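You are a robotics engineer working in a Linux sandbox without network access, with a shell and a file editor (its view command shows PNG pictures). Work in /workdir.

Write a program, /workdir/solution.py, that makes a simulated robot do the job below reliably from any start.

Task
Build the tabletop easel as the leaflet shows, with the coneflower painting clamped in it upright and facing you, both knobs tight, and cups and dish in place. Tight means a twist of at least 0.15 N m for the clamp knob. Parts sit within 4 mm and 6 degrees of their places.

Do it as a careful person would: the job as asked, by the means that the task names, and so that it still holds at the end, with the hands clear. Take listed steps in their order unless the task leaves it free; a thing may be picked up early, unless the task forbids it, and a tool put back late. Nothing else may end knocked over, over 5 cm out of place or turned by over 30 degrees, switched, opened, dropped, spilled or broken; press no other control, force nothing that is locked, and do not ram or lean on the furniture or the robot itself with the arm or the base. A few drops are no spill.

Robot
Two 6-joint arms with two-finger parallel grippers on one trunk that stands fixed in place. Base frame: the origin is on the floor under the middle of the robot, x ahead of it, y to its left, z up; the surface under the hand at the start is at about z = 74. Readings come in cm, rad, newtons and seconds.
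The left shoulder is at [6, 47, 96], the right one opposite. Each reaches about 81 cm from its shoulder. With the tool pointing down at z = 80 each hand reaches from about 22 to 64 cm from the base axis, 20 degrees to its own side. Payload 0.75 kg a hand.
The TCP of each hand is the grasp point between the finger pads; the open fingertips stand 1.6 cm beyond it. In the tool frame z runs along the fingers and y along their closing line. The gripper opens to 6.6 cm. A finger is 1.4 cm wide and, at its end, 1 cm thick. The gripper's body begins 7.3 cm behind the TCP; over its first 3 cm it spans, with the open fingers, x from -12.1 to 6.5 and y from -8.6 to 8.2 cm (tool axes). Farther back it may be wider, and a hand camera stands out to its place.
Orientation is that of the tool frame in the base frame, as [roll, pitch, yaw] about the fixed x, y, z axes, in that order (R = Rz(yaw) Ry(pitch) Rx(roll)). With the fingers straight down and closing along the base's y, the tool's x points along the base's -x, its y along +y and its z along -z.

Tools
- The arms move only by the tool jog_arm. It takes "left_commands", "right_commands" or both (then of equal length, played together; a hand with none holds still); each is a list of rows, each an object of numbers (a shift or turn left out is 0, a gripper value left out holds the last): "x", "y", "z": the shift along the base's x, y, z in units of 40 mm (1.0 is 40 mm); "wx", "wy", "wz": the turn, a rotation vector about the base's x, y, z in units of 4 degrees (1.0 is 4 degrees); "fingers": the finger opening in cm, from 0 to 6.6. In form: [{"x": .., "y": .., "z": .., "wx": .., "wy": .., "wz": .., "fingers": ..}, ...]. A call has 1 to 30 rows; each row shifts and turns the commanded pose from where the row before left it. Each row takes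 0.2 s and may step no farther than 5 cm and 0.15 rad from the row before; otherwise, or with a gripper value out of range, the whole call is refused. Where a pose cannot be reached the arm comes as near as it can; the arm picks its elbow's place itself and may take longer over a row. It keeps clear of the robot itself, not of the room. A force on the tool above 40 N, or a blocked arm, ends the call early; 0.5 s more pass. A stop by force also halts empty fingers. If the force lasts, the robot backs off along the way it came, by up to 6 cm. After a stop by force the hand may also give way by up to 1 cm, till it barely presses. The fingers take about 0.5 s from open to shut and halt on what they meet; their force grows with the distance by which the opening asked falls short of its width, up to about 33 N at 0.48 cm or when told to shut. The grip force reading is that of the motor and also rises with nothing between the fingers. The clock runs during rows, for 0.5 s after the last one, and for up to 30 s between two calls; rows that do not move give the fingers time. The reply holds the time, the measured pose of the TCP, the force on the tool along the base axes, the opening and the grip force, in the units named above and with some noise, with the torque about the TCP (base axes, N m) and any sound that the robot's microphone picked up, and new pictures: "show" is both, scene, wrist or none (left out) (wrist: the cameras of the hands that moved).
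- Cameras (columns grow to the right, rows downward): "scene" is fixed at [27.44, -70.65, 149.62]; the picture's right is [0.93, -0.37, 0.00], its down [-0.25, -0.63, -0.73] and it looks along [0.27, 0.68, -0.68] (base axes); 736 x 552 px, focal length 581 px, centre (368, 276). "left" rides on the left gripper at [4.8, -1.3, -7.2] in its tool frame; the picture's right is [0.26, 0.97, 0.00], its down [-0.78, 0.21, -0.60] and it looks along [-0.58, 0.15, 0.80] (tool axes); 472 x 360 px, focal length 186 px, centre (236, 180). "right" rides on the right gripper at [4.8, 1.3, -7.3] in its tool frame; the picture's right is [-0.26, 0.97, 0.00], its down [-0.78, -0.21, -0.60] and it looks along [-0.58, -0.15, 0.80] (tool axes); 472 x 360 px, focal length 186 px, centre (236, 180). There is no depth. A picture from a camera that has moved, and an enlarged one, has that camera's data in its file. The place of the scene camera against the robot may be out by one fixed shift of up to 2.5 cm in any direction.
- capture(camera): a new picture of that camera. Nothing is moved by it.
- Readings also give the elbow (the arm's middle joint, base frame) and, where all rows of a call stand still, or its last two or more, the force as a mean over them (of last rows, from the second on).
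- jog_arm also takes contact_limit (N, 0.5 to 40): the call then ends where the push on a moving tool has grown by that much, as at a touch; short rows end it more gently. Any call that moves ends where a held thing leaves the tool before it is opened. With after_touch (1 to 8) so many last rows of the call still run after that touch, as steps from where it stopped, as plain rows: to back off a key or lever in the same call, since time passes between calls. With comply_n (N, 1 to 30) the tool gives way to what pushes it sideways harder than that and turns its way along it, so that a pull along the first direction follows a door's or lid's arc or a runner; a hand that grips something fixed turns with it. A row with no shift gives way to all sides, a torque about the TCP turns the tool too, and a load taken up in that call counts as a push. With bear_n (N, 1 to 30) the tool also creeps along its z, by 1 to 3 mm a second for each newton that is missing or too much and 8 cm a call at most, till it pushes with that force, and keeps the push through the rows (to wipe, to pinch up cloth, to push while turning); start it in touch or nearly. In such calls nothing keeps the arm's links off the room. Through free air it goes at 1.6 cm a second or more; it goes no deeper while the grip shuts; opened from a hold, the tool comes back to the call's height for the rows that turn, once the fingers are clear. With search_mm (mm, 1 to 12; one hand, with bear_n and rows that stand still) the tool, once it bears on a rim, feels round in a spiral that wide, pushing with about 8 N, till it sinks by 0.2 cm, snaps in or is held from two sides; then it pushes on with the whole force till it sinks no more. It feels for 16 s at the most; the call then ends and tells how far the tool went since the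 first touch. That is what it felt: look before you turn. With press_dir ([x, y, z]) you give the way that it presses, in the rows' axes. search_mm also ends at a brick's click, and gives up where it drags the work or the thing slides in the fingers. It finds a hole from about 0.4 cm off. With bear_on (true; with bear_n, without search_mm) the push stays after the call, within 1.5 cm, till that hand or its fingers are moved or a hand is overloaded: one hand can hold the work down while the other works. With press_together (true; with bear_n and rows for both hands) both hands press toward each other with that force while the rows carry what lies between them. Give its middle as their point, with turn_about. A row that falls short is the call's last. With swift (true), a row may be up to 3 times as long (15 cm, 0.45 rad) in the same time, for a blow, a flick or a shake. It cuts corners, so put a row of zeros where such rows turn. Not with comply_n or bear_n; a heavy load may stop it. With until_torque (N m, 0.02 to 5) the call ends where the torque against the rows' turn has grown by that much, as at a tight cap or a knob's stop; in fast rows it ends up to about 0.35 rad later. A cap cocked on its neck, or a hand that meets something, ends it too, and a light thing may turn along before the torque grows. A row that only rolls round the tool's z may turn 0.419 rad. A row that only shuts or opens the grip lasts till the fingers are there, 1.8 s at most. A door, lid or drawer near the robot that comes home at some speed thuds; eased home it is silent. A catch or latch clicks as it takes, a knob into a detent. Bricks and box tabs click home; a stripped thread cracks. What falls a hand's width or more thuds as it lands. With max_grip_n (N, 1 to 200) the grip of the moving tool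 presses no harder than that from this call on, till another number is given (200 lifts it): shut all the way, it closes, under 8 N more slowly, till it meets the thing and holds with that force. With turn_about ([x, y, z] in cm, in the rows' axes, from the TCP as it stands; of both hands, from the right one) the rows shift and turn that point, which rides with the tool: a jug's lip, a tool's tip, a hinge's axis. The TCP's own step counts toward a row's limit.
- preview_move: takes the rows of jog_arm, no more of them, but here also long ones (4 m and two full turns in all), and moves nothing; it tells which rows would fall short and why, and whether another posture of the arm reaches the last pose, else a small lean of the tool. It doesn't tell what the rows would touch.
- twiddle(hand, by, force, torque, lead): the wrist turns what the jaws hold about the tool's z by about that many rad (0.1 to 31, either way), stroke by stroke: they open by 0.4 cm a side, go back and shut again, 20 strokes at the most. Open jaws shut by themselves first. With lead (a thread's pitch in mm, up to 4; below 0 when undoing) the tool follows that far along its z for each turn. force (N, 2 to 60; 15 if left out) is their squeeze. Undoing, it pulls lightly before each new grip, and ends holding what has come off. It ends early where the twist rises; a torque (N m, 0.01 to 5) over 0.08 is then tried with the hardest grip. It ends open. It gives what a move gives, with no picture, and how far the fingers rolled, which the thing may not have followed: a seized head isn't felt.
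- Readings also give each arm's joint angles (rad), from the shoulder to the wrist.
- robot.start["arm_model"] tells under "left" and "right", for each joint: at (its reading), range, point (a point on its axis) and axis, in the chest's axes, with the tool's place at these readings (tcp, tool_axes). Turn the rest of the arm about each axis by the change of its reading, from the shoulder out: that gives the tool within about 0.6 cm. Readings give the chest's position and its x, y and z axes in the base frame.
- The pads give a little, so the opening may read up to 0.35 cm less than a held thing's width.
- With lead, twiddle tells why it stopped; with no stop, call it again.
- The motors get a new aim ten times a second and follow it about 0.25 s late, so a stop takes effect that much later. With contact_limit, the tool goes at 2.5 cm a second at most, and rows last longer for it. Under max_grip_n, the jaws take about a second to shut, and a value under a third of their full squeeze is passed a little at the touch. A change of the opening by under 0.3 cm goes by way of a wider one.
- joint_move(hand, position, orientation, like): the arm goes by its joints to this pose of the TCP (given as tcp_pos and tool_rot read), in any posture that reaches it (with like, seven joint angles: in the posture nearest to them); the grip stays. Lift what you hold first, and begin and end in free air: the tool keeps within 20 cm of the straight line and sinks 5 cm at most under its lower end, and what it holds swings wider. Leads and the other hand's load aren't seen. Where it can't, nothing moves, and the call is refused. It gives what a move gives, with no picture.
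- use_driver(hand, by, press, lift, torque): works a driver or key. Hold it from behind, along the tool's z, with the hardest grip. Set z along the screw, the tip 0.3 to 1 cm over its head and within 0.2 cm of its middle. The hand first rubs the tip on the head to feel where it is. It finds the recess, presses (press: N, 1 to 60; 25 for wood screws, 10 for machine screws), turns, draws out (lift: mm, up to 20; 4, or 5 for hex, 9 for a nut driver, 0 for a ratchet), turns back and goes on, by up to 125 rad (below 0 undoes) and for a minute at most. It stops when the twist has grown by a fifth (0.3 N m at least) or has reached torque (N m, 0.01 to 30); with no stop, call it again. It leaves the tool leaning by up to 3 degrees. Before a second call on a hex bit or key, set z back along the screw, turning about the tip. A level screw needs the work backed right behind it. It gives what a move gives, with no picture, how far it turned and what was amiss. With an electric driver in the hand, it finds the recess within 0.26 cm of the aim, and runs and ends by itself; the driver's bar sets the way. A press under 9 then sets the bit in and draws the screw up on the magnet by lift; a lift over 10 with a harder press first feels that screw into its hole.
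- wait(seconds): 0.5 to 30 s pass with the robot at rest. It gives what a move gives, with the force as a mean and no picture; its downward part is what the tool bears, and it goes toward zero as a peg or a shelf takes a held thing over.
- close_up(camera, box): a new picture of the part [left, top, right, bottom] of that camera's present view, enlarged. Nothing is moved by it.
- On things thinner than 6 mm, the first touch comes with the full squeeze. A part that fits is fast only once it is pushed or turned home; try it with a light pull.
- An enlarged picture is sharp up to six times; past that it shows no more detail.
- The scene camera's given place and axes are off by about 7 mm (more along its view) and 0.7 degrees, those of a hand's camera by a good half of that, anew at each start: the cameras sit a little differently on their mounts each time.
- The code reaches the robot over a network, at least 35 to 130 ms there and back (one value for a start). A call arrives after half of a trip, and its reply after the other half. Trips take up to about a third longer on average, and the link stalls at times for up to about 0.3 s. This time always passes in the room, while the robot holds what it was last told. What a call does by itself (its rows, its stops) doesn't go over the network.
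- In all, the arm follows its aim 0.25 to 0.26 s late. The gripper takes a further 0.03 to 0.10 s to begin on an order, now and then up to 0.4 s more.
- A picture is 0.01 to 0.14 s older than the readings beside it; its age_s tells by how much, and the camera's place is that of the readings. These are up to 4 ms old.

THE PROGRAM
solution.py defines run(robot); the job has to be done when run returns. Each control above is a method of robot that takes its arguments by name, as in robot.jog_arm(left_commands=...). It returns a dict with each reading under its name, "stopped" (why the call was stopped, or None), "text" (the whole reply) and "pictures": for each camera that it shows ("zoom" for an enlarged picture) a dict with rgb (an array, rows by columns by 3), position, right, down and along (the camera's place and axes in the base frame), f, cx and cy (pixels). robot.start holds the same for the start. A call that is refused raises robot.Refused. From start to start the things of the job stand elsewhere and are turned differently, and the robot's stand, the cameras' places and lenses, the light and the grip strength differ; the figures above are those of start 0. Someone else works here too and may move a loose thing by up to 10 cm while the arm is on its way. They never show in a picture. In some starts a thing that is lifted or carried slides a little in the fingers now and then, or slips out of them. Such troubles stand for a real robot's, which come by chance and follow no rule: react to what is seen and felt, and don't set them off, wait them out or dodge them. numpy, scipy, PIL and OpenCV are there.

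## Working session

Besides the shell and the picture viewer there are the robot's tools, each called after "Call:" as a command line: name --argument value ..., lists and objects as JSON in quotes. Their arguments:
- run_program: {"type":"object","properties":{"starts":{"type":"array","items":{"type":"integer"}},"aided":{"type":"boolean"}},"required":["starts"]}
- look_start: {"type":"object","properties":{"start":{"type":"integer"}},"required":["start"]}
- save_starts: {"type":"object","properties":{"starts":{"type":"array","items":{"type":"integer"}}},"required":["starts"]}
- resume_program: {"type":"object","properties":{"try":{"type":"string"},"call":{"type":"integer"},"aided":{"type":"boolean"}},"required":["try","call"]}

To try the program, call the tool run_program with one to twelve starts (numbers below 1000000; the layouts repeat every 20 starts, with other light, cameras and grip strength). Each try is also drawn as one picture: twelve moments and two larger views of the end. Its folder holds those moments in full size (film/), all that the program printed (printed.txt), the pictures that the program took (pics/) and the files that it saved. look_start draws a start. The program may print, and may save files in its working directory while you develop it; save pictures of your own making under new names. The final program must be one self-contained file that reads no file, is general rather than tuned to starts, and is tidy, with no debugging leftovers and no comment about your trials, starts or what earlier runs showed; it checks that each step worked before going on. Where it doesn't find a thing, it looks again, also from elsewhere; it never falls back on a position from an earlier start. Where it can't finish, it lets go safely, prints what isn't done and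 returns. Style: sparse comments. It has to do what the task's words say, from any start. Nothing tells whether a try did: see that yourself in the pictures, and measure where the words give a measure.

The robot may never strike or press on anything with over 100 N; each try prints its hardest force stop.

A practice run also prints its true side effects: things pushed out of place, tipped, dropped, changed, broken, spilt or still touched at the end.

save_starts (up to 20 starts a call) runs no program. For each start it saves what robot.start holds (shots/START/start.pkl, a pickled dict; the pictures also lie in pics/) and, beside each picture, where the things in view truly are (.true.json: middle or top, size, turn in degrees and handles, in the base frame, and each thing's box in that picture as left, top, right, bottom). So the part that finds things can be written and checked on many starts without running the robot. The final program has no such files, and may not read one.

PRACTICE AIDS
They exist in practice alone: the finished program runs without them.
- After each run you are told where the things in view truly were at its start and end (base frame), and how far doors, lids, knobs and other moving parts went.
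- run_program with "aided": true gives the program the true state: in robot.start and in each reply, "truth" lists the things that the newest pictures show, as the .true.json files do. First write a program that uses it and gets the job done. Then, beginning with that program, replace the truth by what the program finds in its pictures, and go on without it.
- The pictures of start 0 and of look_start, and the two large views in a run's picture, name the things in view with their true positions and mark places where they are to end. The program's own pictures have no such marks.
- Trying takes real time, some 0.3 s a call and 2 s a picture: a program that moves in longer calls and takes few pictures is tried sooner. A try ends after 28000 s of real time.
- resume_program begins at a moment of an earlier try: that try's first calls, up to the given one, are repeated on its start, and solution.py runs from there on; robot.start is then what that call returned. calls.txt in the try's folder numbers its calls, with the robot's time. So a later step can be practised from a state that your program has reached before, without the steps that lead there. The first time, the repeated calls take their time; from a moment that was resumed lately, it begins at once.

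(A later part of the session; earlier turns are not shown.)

```bash
cd /workdir && wc -l src/*.py && cat build.sh
```

```text
   345 src/a_geom.py
    94 src/b_parts.py
   217 src/c_vision.py
   182 src/d_find.py
   303 src/e_arm.py
   247 src/f_bench.py
   582 src/g_handling.py
   201 src/h_build.py
  2171 total
#!/bin/bash
# build.sh            -> final solution ; build.sh main.py [extra line] -> dev build
cd /workdir
if [ -z "$1" ]; then cat src/[a-x]_*.py | grep -v "#DEV" > solution.py; else
{ echo 'import os as _o; _o.environ["OMP_NUM_THREADS"]=_o.environ["OPENBLAS_NUM_THREADS"]="1"'; cat src/[a-x]_*.py devtail.py; echo "$2"; cat $1; } > solution.py; fi
python -m py_compile solution.py
```

```bash
cd /workdir && cat src/b_parts.py src/h_build.py
```

```text
# ---------------------------------------------------------------- the kit and the gripper
# Each part has x towards the easel's back, y to its left and z up, as it sits in the finished easel.

TABLE_Z, BOARD_Z = 74.0, 75.1
PLATE, SPAN, LEAN = 1.75, 5.5, 12.0
SOCKET, SHAFT, SHOULDER, STUD, PEG_HOLE = 3.65, 23.3, 23.55, 25.4, 6.5
FRAME = shift(2.19, 0, 2.24) @ turn(Y, LEAN)
SIDES = (1, -1)


def socket_block(y):
    top = apply(FRAME, box((-1.49, 1.49), (y - 1.785, y + 1.785), (SOCKET,)))
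    return np.vstack([top, top - np.outer(top[:, 2] - PLATE, FRAME[:3, 2] / FRAME[2, 2])])


def bar(xs, zs, half=8.8):
    return box(xs, (-half, half), zs)


def slots():
    return [box((-0.77, 0.77), (s * SPAN - 1.07, s * SPAN + 1.07), (0, 1.6)) for s in SIDES]


RESTS = ([box((-9.5, -2.5), (y - 0.39, y + 0.39), (0, 1.4)) for y in (28.72, 36.72)]
         + [box((x - 0.39, x + 0.39), (13.4, 21.4), (0, 0.8)) for x in (-10, 5)]
         + [box((-3.9, -1.72), (y - 0.39, y + 0.39), (0, 1.2)) for y in (-16, -31)]
         + [box((11.7, 13.5), (s * 3.5 - 0.9, s * 3.5 + 0.9), (0, 2.2)) for s in SIDES])
SHAPES = {
    'board': Shape([box((-16.5, 16.5), (-42, 42), (TABLE_Z - BOARD_Z, 0))], step=0.4, blur=0.2),
    'rests': Shape(RESTS, [lathe([(0.33, 0.5), (0.33, 2.2)], 12.6, s * 3.5) for s in SIDES], blur=0.05),
    'leaflet': Shape([box((0, 0.3), (-21, 21), (0, 29.7))], step=0.5, blur=0.2),
    'base': Shape([box((-9.65, 9.65), (-10.5, 10.5), (0, PLATE))] + [socket_block(s * SPAN) for s in SIDES],
                  [apply(FRAME @ shift(y=s * SPAN), bar((-0.72, 0.72), (0, SOCKET), 1.02)) for s in SIDES]
                  + [lathe([(2.19, PLATE - 0.7), (2.19, PLATE)], -6.365, s * 7.21) for s in SIDES]
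                  + [bar((-8.65, -4.08), (PLATE - 0.7, PLATE), 3.39)]),
    'upright': Shape([np.vstack([bar((-0.69, 0.69), (0, SHAFT), 0.99), bar((-0.48, 0.48), (SHOULDER,), 0.78)]),
                      lathe([(0.285, SHOULDER), (0.285, STUD)], sides=12)],
                     [apply(shift(z=PEG_HOLE) @ turn(Y, 90), lathe([(0.33, -0.7), (0.33, 0.7)], sides=16))], step=0.1),
    'peg': Shape([lathe([(0.62, 0), (0.7, 0.08), (0.7, 1.42), (0.62, 1.5)]),
                  lathe([(0.17, -2), (0.285, -1.82), (0.285, 0)], sides=16)], step=0.06),
    'ledge': Shape([bar((-3.6, 1.5), (0, 1.6)), bar((-3.6, -3.15), (1.6, 2.28)), bar((-1.9, -1.45), (1.6, 2.28))], slots()),
    'painting': Shape([bar((-0.2, 0.2), (0, 11), 8)]),
    'clamp': Shape([bar((-1.9, 1.5), (0, 1.6)), bar((-1.9, -1.45), (-0.7, 0))], slots()),
    'rail': Shape([bar((-1.2, 1.2), (0, 1.2), 7.5)], [lathe([(0.39, 0), (0.39, 1.2)], 0, s * SPAN, 16) for s in SIDES]),
    'knob': Shape([lathe([(1.25, 0.42), (1.34, 0.52), (1.34, 1.5), (1.25, 1.6)]), lathe([(0.75, 0), (0.75, 0.42)])],
                  [lathe([(0.32, 0), (0.32, 1.6)], sides=16)], step=0.1, blur=0.04),
    'cup': Shape([lathe([(1.9, 0), (2.1, 0.2), (2.1, 3.6)])], [lathe([(1.95, 0.3), (1.95, 3.6)])], blur=0.05),
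    'dish': Shape([np.vstack([prism(octagon(2.2, 3.3, 0.3), (0.15, 1.72)), prism(octagon(2.05, 3.15, 0.25), (0,))])],
                  [box((-1.9, 1.9), (-3, 3), (0.3, 1.72))], blur=0.08),
}


def tip_shape(side):
    """The edges of a finger that the hand's own camera sees."""
    wedge = np.vstack([box((-0.21, 0.815), (0.02, 0.08), (1.56,)), box((-2.51, 2.07), (0.636, 3.13), (-5,))])
    window = np.vstack([box((0.173,), (0.188, 0.932), (-0.265,)), box((-1.5, 1.136), (0.633, 3.133), (-5,))])

    def telling(P):
        inner = side * P[:, 1] < 0.04 + 0.094 * (1.56 - P[:, 2])
        near = P[:, 0] > 0.77 + 0.191 * (1.56 - P[:, 2])
        return (P[:, 2] > np.where(P[:, 0] < 0.17, -4.6, np.where(inner, -3.2, -2))) & (inner | near)

    return Shape([wedge * (1, side, 1)], [window * (1, side, 1)], step=0.08, keep=telling)


def finger_section(back):
    return box((-max(0.7, 0.25 + 0.36 * back), 0.7 + 0.22 * back + 0.9 * (back > 6)),
               (0.08 * min(back, 6.5) * (back > 2), np.clip(0.1 + 0.47 * back, 1, 3.2)), (1.6 - back,))


def gripper_shape(side):
    return Shape([box((-2.3, 2.3), (-7, 7), (-10, -7.5)), box((-2, 2), (-8.3, 8.3), (-10.3, -9)),
                  box((-3.1, 3.1), (-3.9, 3.9), (-17, -7.8)), box((-12.1, -3), (-2.3, 2.3), (-14, -7.6)),
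                  box((3, 6.5), (-2.7 * side, 0.1 * side), (-10, -7.4)), box((-2.7, 2.7), (-2.7, 2.7), (-23, -17))], step=None)


PAD = np.array((0, 0, 1.0))
CUTS = (0, 0.9, 1.9, 2.9, 4, 5.6, 7.2)
TIPS = {s: tip_shape(s) for s in SIDES}
FINGERS = {s: Shape([np.vstack([finger_section(a), finger_section(b)]) * (1, s, 1) for a, b in zip(CUTS, CUTS[1:])], step=None)
           for s in SIDES}
FINGER_BALLS = np.array([(*corner, 0) for back in CUTS for corner in finger_section(back)]
                        + [(*finger_section(b).mean(0), 0.2 * b) for b in (1.1, 2, 3.2, 4.7, 6.4)])
WRIST_BALLS = np.array([(0, 0, -20, 4.6)])
FOREARM_BALLS = np.array([(x, 0, 0, 4.8) for x in range(2, 30, 5)])
UPPER_ARM = Shape([box((-3, 7), (-4, 4), (0, 33))], step=None)
FOREARM = Shape([box((-3, 17), (-4.3, 4.3), (-3, 3)), box((17, 32), (-3.4, 3.4), (-2.8, 2.8))], step=None)
MOUNTS = {1: nudge(np.array((4.8, -1.3, -7.33, -0.5445, -0.4177, 1.2643))),
          -1: nudge(np.array((4.8, 1.3, -7.33, -0.4497, -0.5806, 1.759)))}
TRUNK = Shape([box((-30, 18), (-62, 62), (0, 84.5)), box((-30, -4), (-32, 32), (84, 160))], step=None)
TABLE = Shape([box((-20.7, 46), (-70, 70), (-9, TABLE_Z - BOARD_Z))], step=None)
ROOM = Shape([box((-60, 46), (72, 90), (-9, 90)), box((26, 46), (-70, 70), (44, 90))], step=None)


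# ---------------------------------------------------------------- the easel

def corner_first(x, y):
    """A track on which a foot dips its corner (x, y) into the socket, finds both walls and straightens up."""
    corner, way = np.array((x, y, 0)), np.sign((x, y, 0))
    steps = ((-0.2, 0.2, 20), (-0.2, -0.3, 20), (0.15, -0.4, 20), (0.2, -0.45, 13), (0.2, -0.5, 6), (0.15, -0.6, 1), (0, -1.2, 0))
    return [pose(across * way + down * Z) @ turn(np.cross(Z, way), lean, corner) for across, down, lean in steps]


CORNERS_FIRST = np.array([corner_first(0.69 * a, 0.99 * b) for a in SIDES for b in SIDES])
LEDGE_Z, RAIL_TOP = PEG_HOLE + 0.7, SHOULDER + 1.2
HEIGHTS = {'ledge': LEDGE_Z, 'clamp': LEDGE_Z + 12.6, 'rail': SHOULDER}
ORDER = (('upright', 1), ('upright', -1), ('peg', 1), ('peg', -1), ('ledge', 0), ('painting', 0), ('clamp', 0), ('rail', 0),
         ('knob', 1), ('knob', -1), ('dish', 0), ('cup', 1), ('cup', -1))
EASEL = Shape([box((-9.7, 9.7), (-10.5, 10.5), (0, 6)), apply(FRAME, bar((-2, 1.6), (0, RAIL_TOP + 1.6))),
               apply(FRAME, bar((-3.7, 0), (6, 9.5)))], step=None)


class Builder(Hands):
    def __init__(self, robot):
        super().__init__(robot)
        self.outline = Body('easel', EASEL, parent=self.base)

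    def placed(self, name):
        """The placed parts of a kind, from left to right."""
        parts = [p for p in self.parts if p.name == name and p.placed]
        return sorted(parts, key=lambda p: -apply(inv(self.base.T), p.centre)[1])

    def post(self, side):
        """The frame of an upright, or of where it is to stand."""
        posts = self.placed('upright')
        return posts[side < 0].T if len(posts) == 2 else self.outline.T @ FRAME @ shift(y=side * SPAN)

    def easel(self):
        left, right = self.post(1), self.post(-1)
        return pose((left + right)[:3, 3] / 2, facing((left + right)[:3, 2], apply(left, Z * SHAFT) - apply(right, Z * SHAFT)))

    def place(self, name, side):
        base, posts, slots = self.base, self.placed('upright'), [(0, s * SPAN, 0) for s in SIDES]
        if name == 'upright':
            return Place(lambda: self.outline.T @ FRAME @ shift(y=side * SPAN), SOCKET, [base], entries=CORNERS_FIRST)
        if name == 'peg':
            return Place(lambda: self.post(side) @ shift(-0.69, 0, PEG_HOLE) @ turn(Y, -90), 2, posts + [base], [(0, 0, -2)])
        if name in HEIGHTS:
            top, above = (STUD, 1.5) if name == 'rail' else (SHOULDER, 3.1)
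            return Place(lambda: self.easel() @ shift(z=HEIGHTS[name]), top - HEIGHTS[name], posts, slots, above=above)
        if name == 'painting':
            ledge = self.placed('ledge')
            return Place(lambda: pose(apply(ledge[0].T, (-1.05, 0, 1.6)), (self.easel() @ turn(Y, -5))[:3, :3]), 0.68,
                         ledge + posts, slots, above=1.5)
        if name == 'knob':
            return Thread(lambda: self.post(side) @ shift(z=RAIL_TOP), STUD - RAIL_TOP, posts + self.placed('rail'))
        return Place(lambda: self.outline.T @ shift(-6.365, 7.21 * side, PLATE - 0.7), 0.7, [base])

    def choose(self, name, side):
        return min((p for p in self.parts if p.name == name and not p.placed), key=lambda p: -99 * p.held - side * p.centre[1])

    def site_base(self):
        """Turns the base on the board till it faces the robot."""
        for _ in range(6):
            goal = self.board.T @ shift(-5.65, 0, 0)
            degrees = heading(inv(goal) @ self.base.T)
            log('SITE',apart(goal,self.base.T)) #DEV
            if abs(degrees) < 4 and apart(goal, self.base.T)[0] < 3:
                self.base.placed = True
                return
            self.base.placed, arm = False, None
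            turns = goal @ shift(y=-0.7 * (abs(degrees) > 15)) @ turn(Z, np.linspace(degrees, 0, 2 + int(abs(degrees) / 15)))
            poses = np.concatenate([[self.base.T], turns, [goal]])
            for count in range(len(poses), 2, -2):
                arm = self.seize(self.base, poses[:count], all_holds('base'))
                if arm:
                    break
            else:
                raise Mishap('the base cannot be turned')
            self.carry(arm, shift(z=0.15) @ poses[1:count], 1)
            arm.target = None
            arm.settle(poses[count - 1] @ inv(self.base.local), 0.2, tries=2)
            self.let_go(arm)
            self.unsettle(self.base, 0.5)
            self.identify(arm, self.base)
            self.survey()

    def free(self, part):
        """Sees to it that the part can be picked up."""
        for attempt in range(7):
            if self.ease(part) < np.inf:
                return
            if not attempt:
                self.inspect(part)
                continue
            for other in self.parts:
                if other not in (part, self.base) and not other.placed and norm(other.centre - part.centre) < 22:
                    other.found = False
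                    helps = self.ease(part) < np.inf
                    other.found = True
                    if helps and other.name != 'painting' and self.ease(other) < np.inf:
                        log('IN THE WAY',other.name) #DEV
                        self.fetch(other, self.place(other.name, 1), aside=True)
                        break
            else:
                self.shove(part)

    def make_room(self):
        """Sets aside the parts that the easel would stand on or put out of reach."""
        for part in self.parts:
            if not part.placed and part.name not in ('upright', 'painting'):
                self.free(part)
                balls = part.shape.balls()
                if (part.held or self.ease(part, more=[self.outline]) > self.ease(part) + 2
                        or clearance(apply(part.T, balls[:, :3]), balls[:, 3], [self.outline]) < 0):
                    log('ASIDE',part.name) #DEV
                    self.fetch(part, self.place(part.name, 1), aside=True)

    def screw_on(self, arm, knob, place):
        self.line_up(arm, knob, place, shift(z=0.25))
        self.carry(arm, place.pose(place.depth - 0.5))
        log('   on stud',offset(inv(place.pose())@knob.T),arm.force) #DEV
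        self.sight(knob, place)
        self.carry(arm, place.pose(place.depth - 0.5) @ turn(Z, np.arange(-10, -61, -10)), 1.5)
        log('   turned',offset(inv(place.pose())@knob.T),arm.force) #DEV
        self.sight(knob, place)
        self.let_go(arm, self.base)
        checkpoint('on_knob%d'%self.kit.index(knob)) #DEV

    def tighten(self, knob, place):
        holds = all_holds('knob')
        holds = holds.only((holds.width > 2) & (holds.G[:, 0, 2, 2] < -0.4))
        options = [(*self.steering(knob, place.pose() @ turn(Z, np.linspace(0, -d, 2 + d // 20)), holds), d) for d in (120, 90, 60, 40)]
        cost, arm, G, width, q, degrees = min(options, key=lambda option: option[0] + 200 / option[-1])
        log('   strokes',arm.name,degrees,G[:3,2]) #DEV
        self.travel(arm, q, width + WIDER)
        self.watch(arm.other, place)
        for _ in range(16):
            self.unsettle(knob, 0.1)
            self.sight(knob, place)
            out = self.short(knob, place)
            T = place.pose(out) @ turn(Z, np.linspace(0, -degrees, 13)) @ G
            arm.slide(T[0])
            arm.settle(T[0], 0.13, PAD, tries=3)
            arm.grip(0)
            try:
                arm.slide(pose(-0.1 * knob.T[:3, 2]) @ T[1:], 2.5, pressing=True, until_torque=0.25)
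            except Mishap as e:
                pass
            log('   STROKE from %.2f'%out,offset(inv(T[-1])@arm.T),arm.force,arm.torque,'gap %.2f'%arm.gap) #DEV
            arm.target = None
            arm.grip(width + WIDER)
            arm.slide(T[::-1] @ shift(z=-1), 3)
        arm.slide(arm.T @ shift(z=-5))

    def fit_part(self, name, side=0):
        place, part = self.place(name, side), self.choose(name, side)
        log('STEP',name,side) #DEV
        self.free(part)
        arm = self.fetch(part, place)
        self.bring(arm, part, place)
        self.watch(arm.other, place)
        try:
            self.sight(part, place)
            if name == 'knob':
                self.screw_on(arm, part, place)
                self.tighten(part, place)
            else:
                self.put_in(arm, part, place)
                self.press_home(arm, part, place)
                self.carry(arm, place.pose(-0.1))
                self.release(arm, part, place)
        except Mishap:
            if part.held:
                arm.target = None
                arm.slide(pose(place.pose()[:3, 2] * (place.depth + 1.5 - self.short(part, place))) @ arm.T, 1)
            raise
        part.placed = True
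        checkpoint('in_%s%d'%(part.name,self.kit.index(part))) #DEV

    def recover(self):
        """Finds out how things stand after a mishap."""
        for arm in self.arms:
            arm.target = None
            if arm.held is self.base:
                self.let_go(arm)
            if arm.held:
                arm.grip(0)
                if arm.gap < 0.6 * (arm.width - 0.1) - 0.05:
                    arm.held.found, arm.held.parent, arm.held = False, None, None
            if not arm.held:
                arm.grip(min(arm.gap + 1, OPEN))
        self.survey()

    def persist(self, step, *args, tries=4):
        for left in range(tries)[::-1]:
            try:
                return step(*args)
            except (Mishap, self.robot.Refused) as trouble:
                log('MISHAP',str(trouble)[:200]) #DEV
                if not left:
                    raise
                self.recover()
```

```bash
cd /workdir && sed -n 1,300p src/g_handling.py
```

```text
# ---------------------------------------------------------------- ways to hold the parts

STEPS = (-6.5, -4, -2, 0, 2, 4, 6.5)
SPINS = turn(Z, np.arange(0, 360, 15))
# For each grip: the point between the pads, the line that they close along, and the width.
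GRIPS = {
    'base': [(apply(FRAME, (0, s * SPAN, SOCKET - 2.4)), Y, 3.57) for s in SIDES],
    'upright': [((0, 0, z), axis, width) for z in range(6, 23, 3) for axis, width in ((Y, 1.98), (X, 1.38))],
    'peg': [((0, 0, 0.85), Y, 1.4), ((0, 0, -1.2), Y, 0.57), ((0, 0, -0.25), Z, 3.5)],
    'ledge': [((-1.05, y, 0.9), X, 5.1) for y in STEPS] + [((-1.75, y, 1.14), Z, 2.28) for y in STEPS],
    'painting': [((0, s * 7.2, z), X, 0.4) for s in SIDES for z in (1.5, 3.5, 5.5, 7.5, 9.5)]
    + [((0, y, z), X, 0.4) for y in np.arange(-6, 7, 1.5) for z in (0.8, 10.2)],
    'clamp': [((-0.2, y, 0.85), X, 3.4) for y in STEPS] + [((0.3, y, 0.8), Z, 1.6) for y in STEPS],
    'rail': [((0, y, 0.72), X, 2.4) for y in STEPS] + [((0, y, 0.6), Z, 1.2) for y in STEPS[1:-1]],
    'knob': [((0, 0, 1.05), Y, 2.68), ((0.3, 0, 0.8), Z, 1.6)],
    'cup': [((0, 0, 2.5), Y, 4.2), ((0, 2.02, 2.9), Y, 0.15)],
    'dish': [((0, y, 1.3), X, 4.4) for y in (-2, 0, 2)] + [((0, 3.15, 1.4), Y, 0.3), ((2.05, 0, 1.4), X, 0.3)],
}
OFF_CENTRE = {'upright': 0.14, 'ledge': 0.3, 'painting': 0.12, 'clamp': 0.3, 'rail': 0.35}
WIDER, LOOSE, SHALLOW = 1.6, 0.8, 0.3
SLANT, SCOOP_GAP = 27 * DEG, 6.2


class Holds:
    """Poses G of the tool in a part's frame, by kind of hold and by the part's symmetries."""

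    def __init__(self, name, G, width, cost, spun=True):
        self.name, self.width, self.cost = name, np.asarray(width, float), np.asarray(cost, float)
        self.G = SPINS[::24 if not spun else 1 if name in ROUND else 12 if name in ('rail', 'dish') else 24] @ G[:, None]

    def only(self, some):
        return Holds(self.name, self.G[some, 0], self.width[some], self.cost[some])

    def askew(self, T):
        """The holds from above on a part that lies at T, turned off square about the vertical and raised a little."""
        poses = (T @ self.G).reshape(-1, 4, 4)
        some = np.flatnonzero((poses[:, 2, 2] < -0.3) & (np.abs(poses[:, 2, 1]) < 0.3))
        some = RANDOM.permutation(some)[:500]
        degrees, lifts = box((-32, -16, 0, 16, 32), (0, 0.25), (0,)).T[:2, :, None]
        pads, kinds = apply(poses[some], PAD), some // self.G.shape[1]
        G = inv(T) @ shift(z=lifts) @ pose(pads) @ turn(Z, degrees) @ pose(-pads) @ poses[some]
        width, cost = self.width[kinds] + 2 * np.tan(np.abs(degrees) * DEG), self.cost[kinds] + np.abs(degrees) / 8 + 3 * lifts
        return Holds(self.name, G.reshape(-1, 4, 4), width.ravel(), cost.ravel(), False)

    def rate(self, arm, tracks, extra, bodies):
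        """Arm.reach for a track from each pose, by hold and symmetry."""
        cost, q = arm.reach(tracks, np.repeat(np.minimum(self.width + extra, OPEN), self.G.shape[1]), bodies, 0.05)
        return cost.reshape(self.G.shape[:2]), q[:, 0].reshape(*self.G.shape[:2], 6)


@functools.cache
def all_holds(name):
    shape, rows = SHAPES[name], []
    points = shape.P[np.unique(shape.P // min(0.7, shape.radius / 6), axis=0, return_index=True)[1]]
    for point, axis, width in GRIPS[name]:
        turns = (turn(Y, np.arange(0, 360, 15))[:, None] @ SPINS[::12]).reshape(-1, 4, 4)
        poses = pose(point, facing(np.roll(axis, 1), axis)) @ turns @ pose(-PAD)
        local = apply(inv(poses), points)
        room = [solid.depth(local) - 0.7 for solid in gripper_shape(1).solids + gripper_shape(-1).solids]
        room += [solid.depth(local - (0, s * (width / 2 + 0.15), 0)) for s in SIDES for solid in FINGERS[s].solids]
        cost = OFF_CENTRE.get(name, 0.06) * norm(point - shape.centre) + (name == 'cup' and width < 1)
        rows += [(G @ shift(z=-back), width, cost + 3 * back) for G in poses[np.min(room, (0, 2)) > 0] for back in (0, SHALLOW)]
    return Holds(name, *map(np.array, zip(*rows)))


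def cheapest(cost, most):
    return np.argsort(cost)[:min(np.isfinite(cost).sum(), most)]


def lies_flat(part, T):
    return part.name == 'painting' and abs(T[2, 0]) > 0.8 and not part.held


def scoop(T, G, ground):
    """For holds G on a painting that lies at T: the slanted tool's poses with its lower finger before the edge
    and under it, and the height of the gap there."""
    pad, way = apply(G, PAD), G[:, :3, 2]
    inset = np.min(((8, 5.5) + np.sign(way[:, 1:]) * (pad[:, 1:] - (0, 5.5))) / (np.abs(way[:, 1:]) + 1e-9), 1)
    edge, ahead, across = apply(T, pad - way * inset[:, None]), unit(way @ T[:3, :3].T * (1, 1, 0)), (T @ G)[:, :3, 0]
    floor = np.max([ground.height(edge + a * ahead + b * across) for a in (-1.5, 0, 1.2) for b in (-1.1, 1.1)], 0)
    gap = np.where(inset < 1, np.minimum(edge[:, 2] - 0.2 - 0.7 * np.abs(across[:, 2]) - floor, 1.5), 0)
    R = facing(np.cos(SLANT) * ahead - np.sin(SLANT) * Z, (T @ G)[:, :3, 1])
    tip = np.sign(R[:, 2:, 1]) * (0, -SCOOP_GAP / 2 - 1, 0) + (0, 0, 1.6)
    depth = (gap - np.cos(SLANT)) / np.tan(SLANT) - np.sin(SLANT) + 0.6
    return np.stack([pose(edge + ahead * d[:, None] - Z * (gap[:, None] + 0.1), R) @ pose(-tip) for d in (0 * gap - 1.3, depth)], 1), gap


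class Place:
    """Where a part goes. It goes down its own z for depth once its mouths meet the bodies in sight, entering
    by one of the entries: tracks of poses against that of the first touch."""

    def __init__(self, where, depth, sight, mouths=((0, 0, 0),), entries=shift(z=np.array([(0.25, -0.7)])), above=2.0):
        self.where, self.depth, self.sight, self.entries = where, depth, sight, entries
        self.mouths, self.above = np.array(mouths, float), above

    def pose(self, out=0.0):
        return self.where() @ shift(z=out)

    def track(self):
        return self.pose(np.linspace(self.depth + self.above, 0, 2 + int(self.depth / 3)))


class Thread(Place):
    """A place that a part is screwed down into."""

    def track(self):
        return self.pose(self.depth + np.array((self.above, 0, 0, 0))) @ turn(Z, np.array((0, 0, -30, -60)))


class Spot:
    """A pose in which a part can be set down."""

    def __init__(self, T):
        self.T, self.mouths = T, np.zeros((0, 3))

    def track(self):
        return shift(z=np.array((3, 0))) @ self.T


# ---------------------------------------------------------------- planning a part's way

class Planner(Bench):
    def holder(self, part):
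        return next((arm for arm in self.arms if arm.held is part), None)

    def scenery(self, part):
        return self.fixed + [p for p in self.parts if p is not part and not p.held]

    def approaches(self, arm, part, holds, T=None, more=()):
        """Costs and joint angles, by hold and symmetry, of picking the part up."""
        T, G = part.T if T is None else T, holds.G.reshape(-1, 4, 4)
        poses, gap = scoop(T, G, self.ground()) if lies_flat(part, T) else ((T @ G)[:, None], np.full(len(G), 1.5))
        tracks = np.concatenate([poses[:, :1] @ shift(z=np.array((-7, -3))), poses, shift(z=3) @ poses[:, -1:]], 1)
        tracks[gap < 1.03] = np.nan
        cost, q = holds.rate(arm, tracks, SCOOP_GAP - 0.4 if lies_flat(part, T) else WIDER, self.scenery(part) + list(more))
        return cost + 0.08 * np.nan_to_num(norm((q - arm.q) * PACE, axis=-1)) + 5 * (1.5 - gap).reshape(cost.shape), q

    def ease(self, part, T=None, more=()):
        """The least cost of picking the part up."""
        holds, picks = self.beginnings(part, T, more)
        return min(np.min(cost + holds.cost[:, None]) for cost, _ in picks.values())

    def steering(self, part, poses, holds):
        """The cost, arm, hold, width and joint angles with which the part is best gripped and led through the poses."""
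        T, options = poses @ holds.G.reshape(-1, 1, 4, 4), []
        tracks = np.concatenate([T[:, :1] @ shift(z=np.array((-6, -3))), T, T[:, -1:] @ shift(z=-5)], 1)
        for arm in self.arms:
            cost, q = holds.rate(arm, tracks, WIDER, self.scenery(part))
            cost += holds.cost[:, None]
            k = np.unravel_index(cost.argmin(), cost.shape)
            options.append((cost[k], arm, holds.G[k], holds.width[k[0]], q[k]))
        return min(options, key=first)

    def deliveries(self, arm, part, holds, place):
        """Costs and joint angles, by hold and symmetry, of putting the part in its place and drawing back."""
        T = place.track() @ holds.G.reshape(-1, 1, 4, 4)
        cost, q = holds.rate(arm, np.concatenate([T, T[:, -1:] @ shift(z=np.array((-2, -5)))], 1), LOOSE, self.scenery(part))
        seen = apply(inv(holds.G @ arm.camera.local), place.mouths)
        unseen = np.any(np.abs(seen[..., :2] + (0, 0.35) * seen[..., 2:]) > (1.1, 0.45) * seen[..., 2:], -1)
        return cost + 1.5 * unseen.sum(-1) / max(len(place.mouths), 1) + holds.cost[:, None], q

    def crowding(self, arm, G, width, holds):
        """The cost of each hold for the other hand while this one has the hold G."""
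        bodies = [Body('hand', body.shape, G @ shift(y=s * (width + LOOSE) / 2))
                  for body, s in zip([arm.hand] + arm.fingers, (0, 1, -1))]
        balls = arm.other.hand_balls(np.minimum(holds.width + WIDER, OPEN))[:, None]
        room = clearance(apply(holds.G, balls[..., :3]), balls[..., 3], bodies)
        return np.where(room > 0.5, 1 / np.maximum(room, 0.5), np.inf)

    def meeting(self, part, giver, given, taken, width):
        """The cost and both arms' joint angles for a handover from the hold given to the hold taken."""
        R = Rotation.random(1500, RANDOM).as_matrix()
        T = pose(RANDOM.uniform((24, -16, 82), (46, 16, 104), (1500, 3)), R) @ pose(-part.shape.centre)
        balls, bodies = part.shape.balls(), self.scenery(part)
        T = T[clearance(apply(T, balls[:, :3]), balls[:, 3], bodies) > 2.5]
        backs = shift(z=np.array((0, -3, -6)))
        mine, q = giver.reach((T @ given)[:, None] @ backs, width[0] + LOOSE, bodies, 1.5)
        T, mine, q = T[mine < np.inf], mine[mine < np.inf], q[mine < np.inf]
        theirs, r = giver.other.reach((T @ taken)[:, None] @ backs, width[1] + WIDER, bodies, 1.5)
        cost = mine + theirs + 0.08 * (apply(T, part.shape.centre)[:, 2] - 82)
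        for i in cheapest(cost, 8):
            if min(giver.other.room(r[i], width[1] + WIDER, giver.bodies_at(q[i, 0], width[0])).min(),
                   giver.room(q[i], width[0] + LOOSE, giver.other.bodies_at(r[i, 0], width[1])).min()) > 0.3:
                return cost[i], q[i, 0], r[i, 2]
        return np.inf, None, None

    def handovers(self, part, firsts, starts, ends, twice):
        """Options that go on with a handover: their cost, the first arm, its hold, and what it does next."""
        holds, pairs, options = all_holds(part.name), [], []
        for arm, start in starts.items():
            onward = ends[arm.other]
            for k in cheapest(ends[arm], 6 * twice):
                back = self.crowding(arm, holds.G[k, 0], holds.width[k], holds).min(1)
                onward = np.minimum(onward, ends[arm][k] + back + holds.cost + 8)
            some = cheapest(onward, 120)
            seconds = holds.only(some)
            for k in cheapest(start + firsts.cost, 24 * (len(some) > 0)):
                cost = (start[k] + firsts.cost[k] + onward[some, None]
                        + self.crowding(arm, firsts.G[k, 0], firsts.width[k], seconds))
                pairs += [(cost[i].min(), arm, k, seconds.G[i, cost[i].argmin()], seconds.width[i])
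                          for i in cheapest(cost.min(1), 12 if part.held else 2)]
        for cost, arm, k, G, width in sorted(pairs, key=first)[:24]:
            if cost + 5 < min(options, key=first, default=[np.inf])[0]:
                extra, *angles = self.meeting(part, arm, firsts.G[k, 0], G, (firsts.width[k], width))
                options.append((cost + extra + 2, arm, k, (G, width, *angles)))
        return options

    def spots(self, part):
        """Poses in which the part could lie free of all else, on either side of the easel."""
        grid, radius = box(np.arange(-18, 14, 1.5), np.arange(-54, 54.1, 1.5), (0,)), part.shape.radius
        inside = np.min((16.5, 42) - np.abs(grid[:, :2]), 1)
        grid[:, 2] = (TABLE_Z - BOARD_Z) * (inside < 0)
        grid = apply(self.board.T, grid[(np.abs(inside) > min(radius + 0.5, 5)) & (grid[:, 0] - radius > -19)])
        others = [b for b in self.scenery(part) + [self.outline] if b not in (self.board, self.table)]
        room = clearance(grid[:, None] + Z, radius, others, 5)
        cost = norm(np.abs(grid[:, :2]) - (40, 22), axis=1) / 8 + np.where(room > 0.5, 6 / (np.abs(room) + 0.1), np.inf)
        ups = np.unique(UPS[part.name], axis=0)
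        if not part.held:
            ups = ups[[np.argmax(ups @ part.T[2, :3])]]
        for side in SIDES:
            for point in grid[cheapest(np.where(grid[:, 1] * side > 0, cost, np.inf), 1)]:
                for up in ups:
                    for R in (SPINS[::24 if part.name in ROUND and up[2] else 3] @ pose(R=swing(up, Z)))[:, :3, :3]:
                        lowest = (part.shape.corners @ R.T)[:, 2].min()
                        yield Spot(pose(point - (R @ part.shape.centre) * (1, 1, 0) - lowest * Z, R))

    def stagings(self, part, firsts, starts, ends):
        """Options that go on by setting the part down where it can be taken better."""
        holds, options = all_holds(part.name), []
        for spot in self.spots(part):
            puts = []
            for arm, start in starts.items():
                some = cheapest(start + firsts.cost, 40)
                cost = start[some] + self.deliveries(arm, part, firsts.only(some), spot)[0].min(1)
                puts += [(cost[i], arm, some[i]) for i in cheapest(cost, 1)]
            if puts:
                onward = 30 - 5 * (spot.T[2, :3] @ UPS[part.name][0])
                for arm, end in ends.items():
                    some = cheapest(end, 30)
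                    again = self.approaches(arm, part, holds.only(some), spot.T, [self.outline])[0].min(1)
                    onward = np.min(np.r_[onward, again + end[some]])
                cost, arm, k = min(puts, key=first)
                options.append((cost + onward + 4, arm, k, spot))
        return options

    def beginnings(self, part, T=None, more=()):
        """The holds that there are to begin with, and for each arm their costs and joint angles."""
        arm, holds = self.holder(part), all_holds(part.name)
        if arm:
            return Holds(part.name, inv(part.local)[None], [arm.width], [0]), {arm: (np.zeros((1, 1)), arm.q[None, None])}
        picks = {arm: self.approaches(arm, part, holds, T, more) for arm in self.arms}
        if min(cost.min() for cost, _ in picks.values()) == np.inf and part.name != 'painting':
            holds = holds.askew(part.T if T is None else T)
            picks = {arm: self.approaches(arm, part, holds, T, more) for arm in self.arms}
        return holds, picks

    def push_tracks(self, part, way, length, ground):
        """Tracks on which the fingertips push a part that far along the ground, and their opening."""
        across, corners = np.cross(Z, way), part.corners
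        along, gap = (corners - part.centre) @ way, np.clip(np.ptp(corners @ across) / 2 - 2, 0, 3)
        ends = part.centre + np.outer(along.min() + np.array((-1, length)), way)
        floor = ground.height(np.linspace(*(ends - 0.8 * way), 12)[:, None] + np.outer((-1, 0, 1), across) * (gap / 2 + 1.3)).max()
        tilts = np.radians((0, 15, -15, 30, -30, 45, -45))[:, None]
        R = np.concatenate([facing(np.sin(tilts) * way - np.cos(tilts) * Z, s * across) for s in SIDES])
        tips = box((-0.7, 0.7), (0,), (1.6,)) @ R.swapaxes(1, 2)
        toes = np.outer((tips @ way).max(1), way) + np.outer(tips[..., 2].min(1), Z)
        T = pose(ends * (1, 1, 0) + (floor + 0.12) * Z - toes[:, None], R[:, None])
        if floor + 0.1 < corners[along < along.min() + 0.5, 2].mean():
            return np.concatenate([T[:, :1] @ shift(z=-6), T, T[:, 1:] @ shift(z=-5)], 1), gap
        return None, gap

    def pushes(self, part):
        """Options for pushing a part to where it can be picked up, or nearer to that: cost, arm, track, opening, angles."""
        ground, balls, scenery = self.ground(), part.shape.balls(), self.scenery(part)
        loose = [p for p in self.parts if p is not part and not p.placed and p is not self.base]
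        axes = SPINS[:12:3, :3, 0] if part.name in ROUND else [unit(a * (1, 1, 0)) for a in part.T[:3, :3].T if abs(a[2]) < 0.5]
        havens = apply(self.board.T, [(6, 39, 0), (-19, 52, -1.1)] if part.name == 'painting' else [(0, 24, 0), (0, -24, 0)])
        for way in [s * axis for axis in axes for s in SIDES]:
            bumps, steady = 0, False
            for length in np.arange(1, 20 if part.name == 'painting' else 8, 1.2):
                T = pose(length * way) @ part.T
                level = ground.level(part.name, T)
                T = T if level is None else level
                room = [clearance(apply(T, balls[:, :3]), balls[:, 3], some) for some in ([self.rests, self.base], loose)]
                tracks, gap = self.push_tracks(part, way, length, ground)
                if tracks is None or room[0] < min(0.3, clearance(apply(part.T, balls[:, :3]), balls[:, 3], [self.rests, self.base])):
                    break
                bumps += room[1] < 0.2
                if steady and level is not None:
                    away = norm((apply(T, part.shape.centre) - havens) * (1, 1, 30), axis=1).min()
                    worth = min(self.ease(part, T), 30 + away) + 0.15 * length + bumps
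                    for arm in self.arms:
                        cost, q = arm.reach(tracks, gap, scenery, 0.05)
                        cost += 2 * (1 + tracks[:, 0, 2, 2])
                        yield cost.min() + worth, arm, tracks[cost.argmin()], gap, q[cost.argmin(), 0], T
                steady = level is not None

    def plan(self, part, place, aside=False):
```

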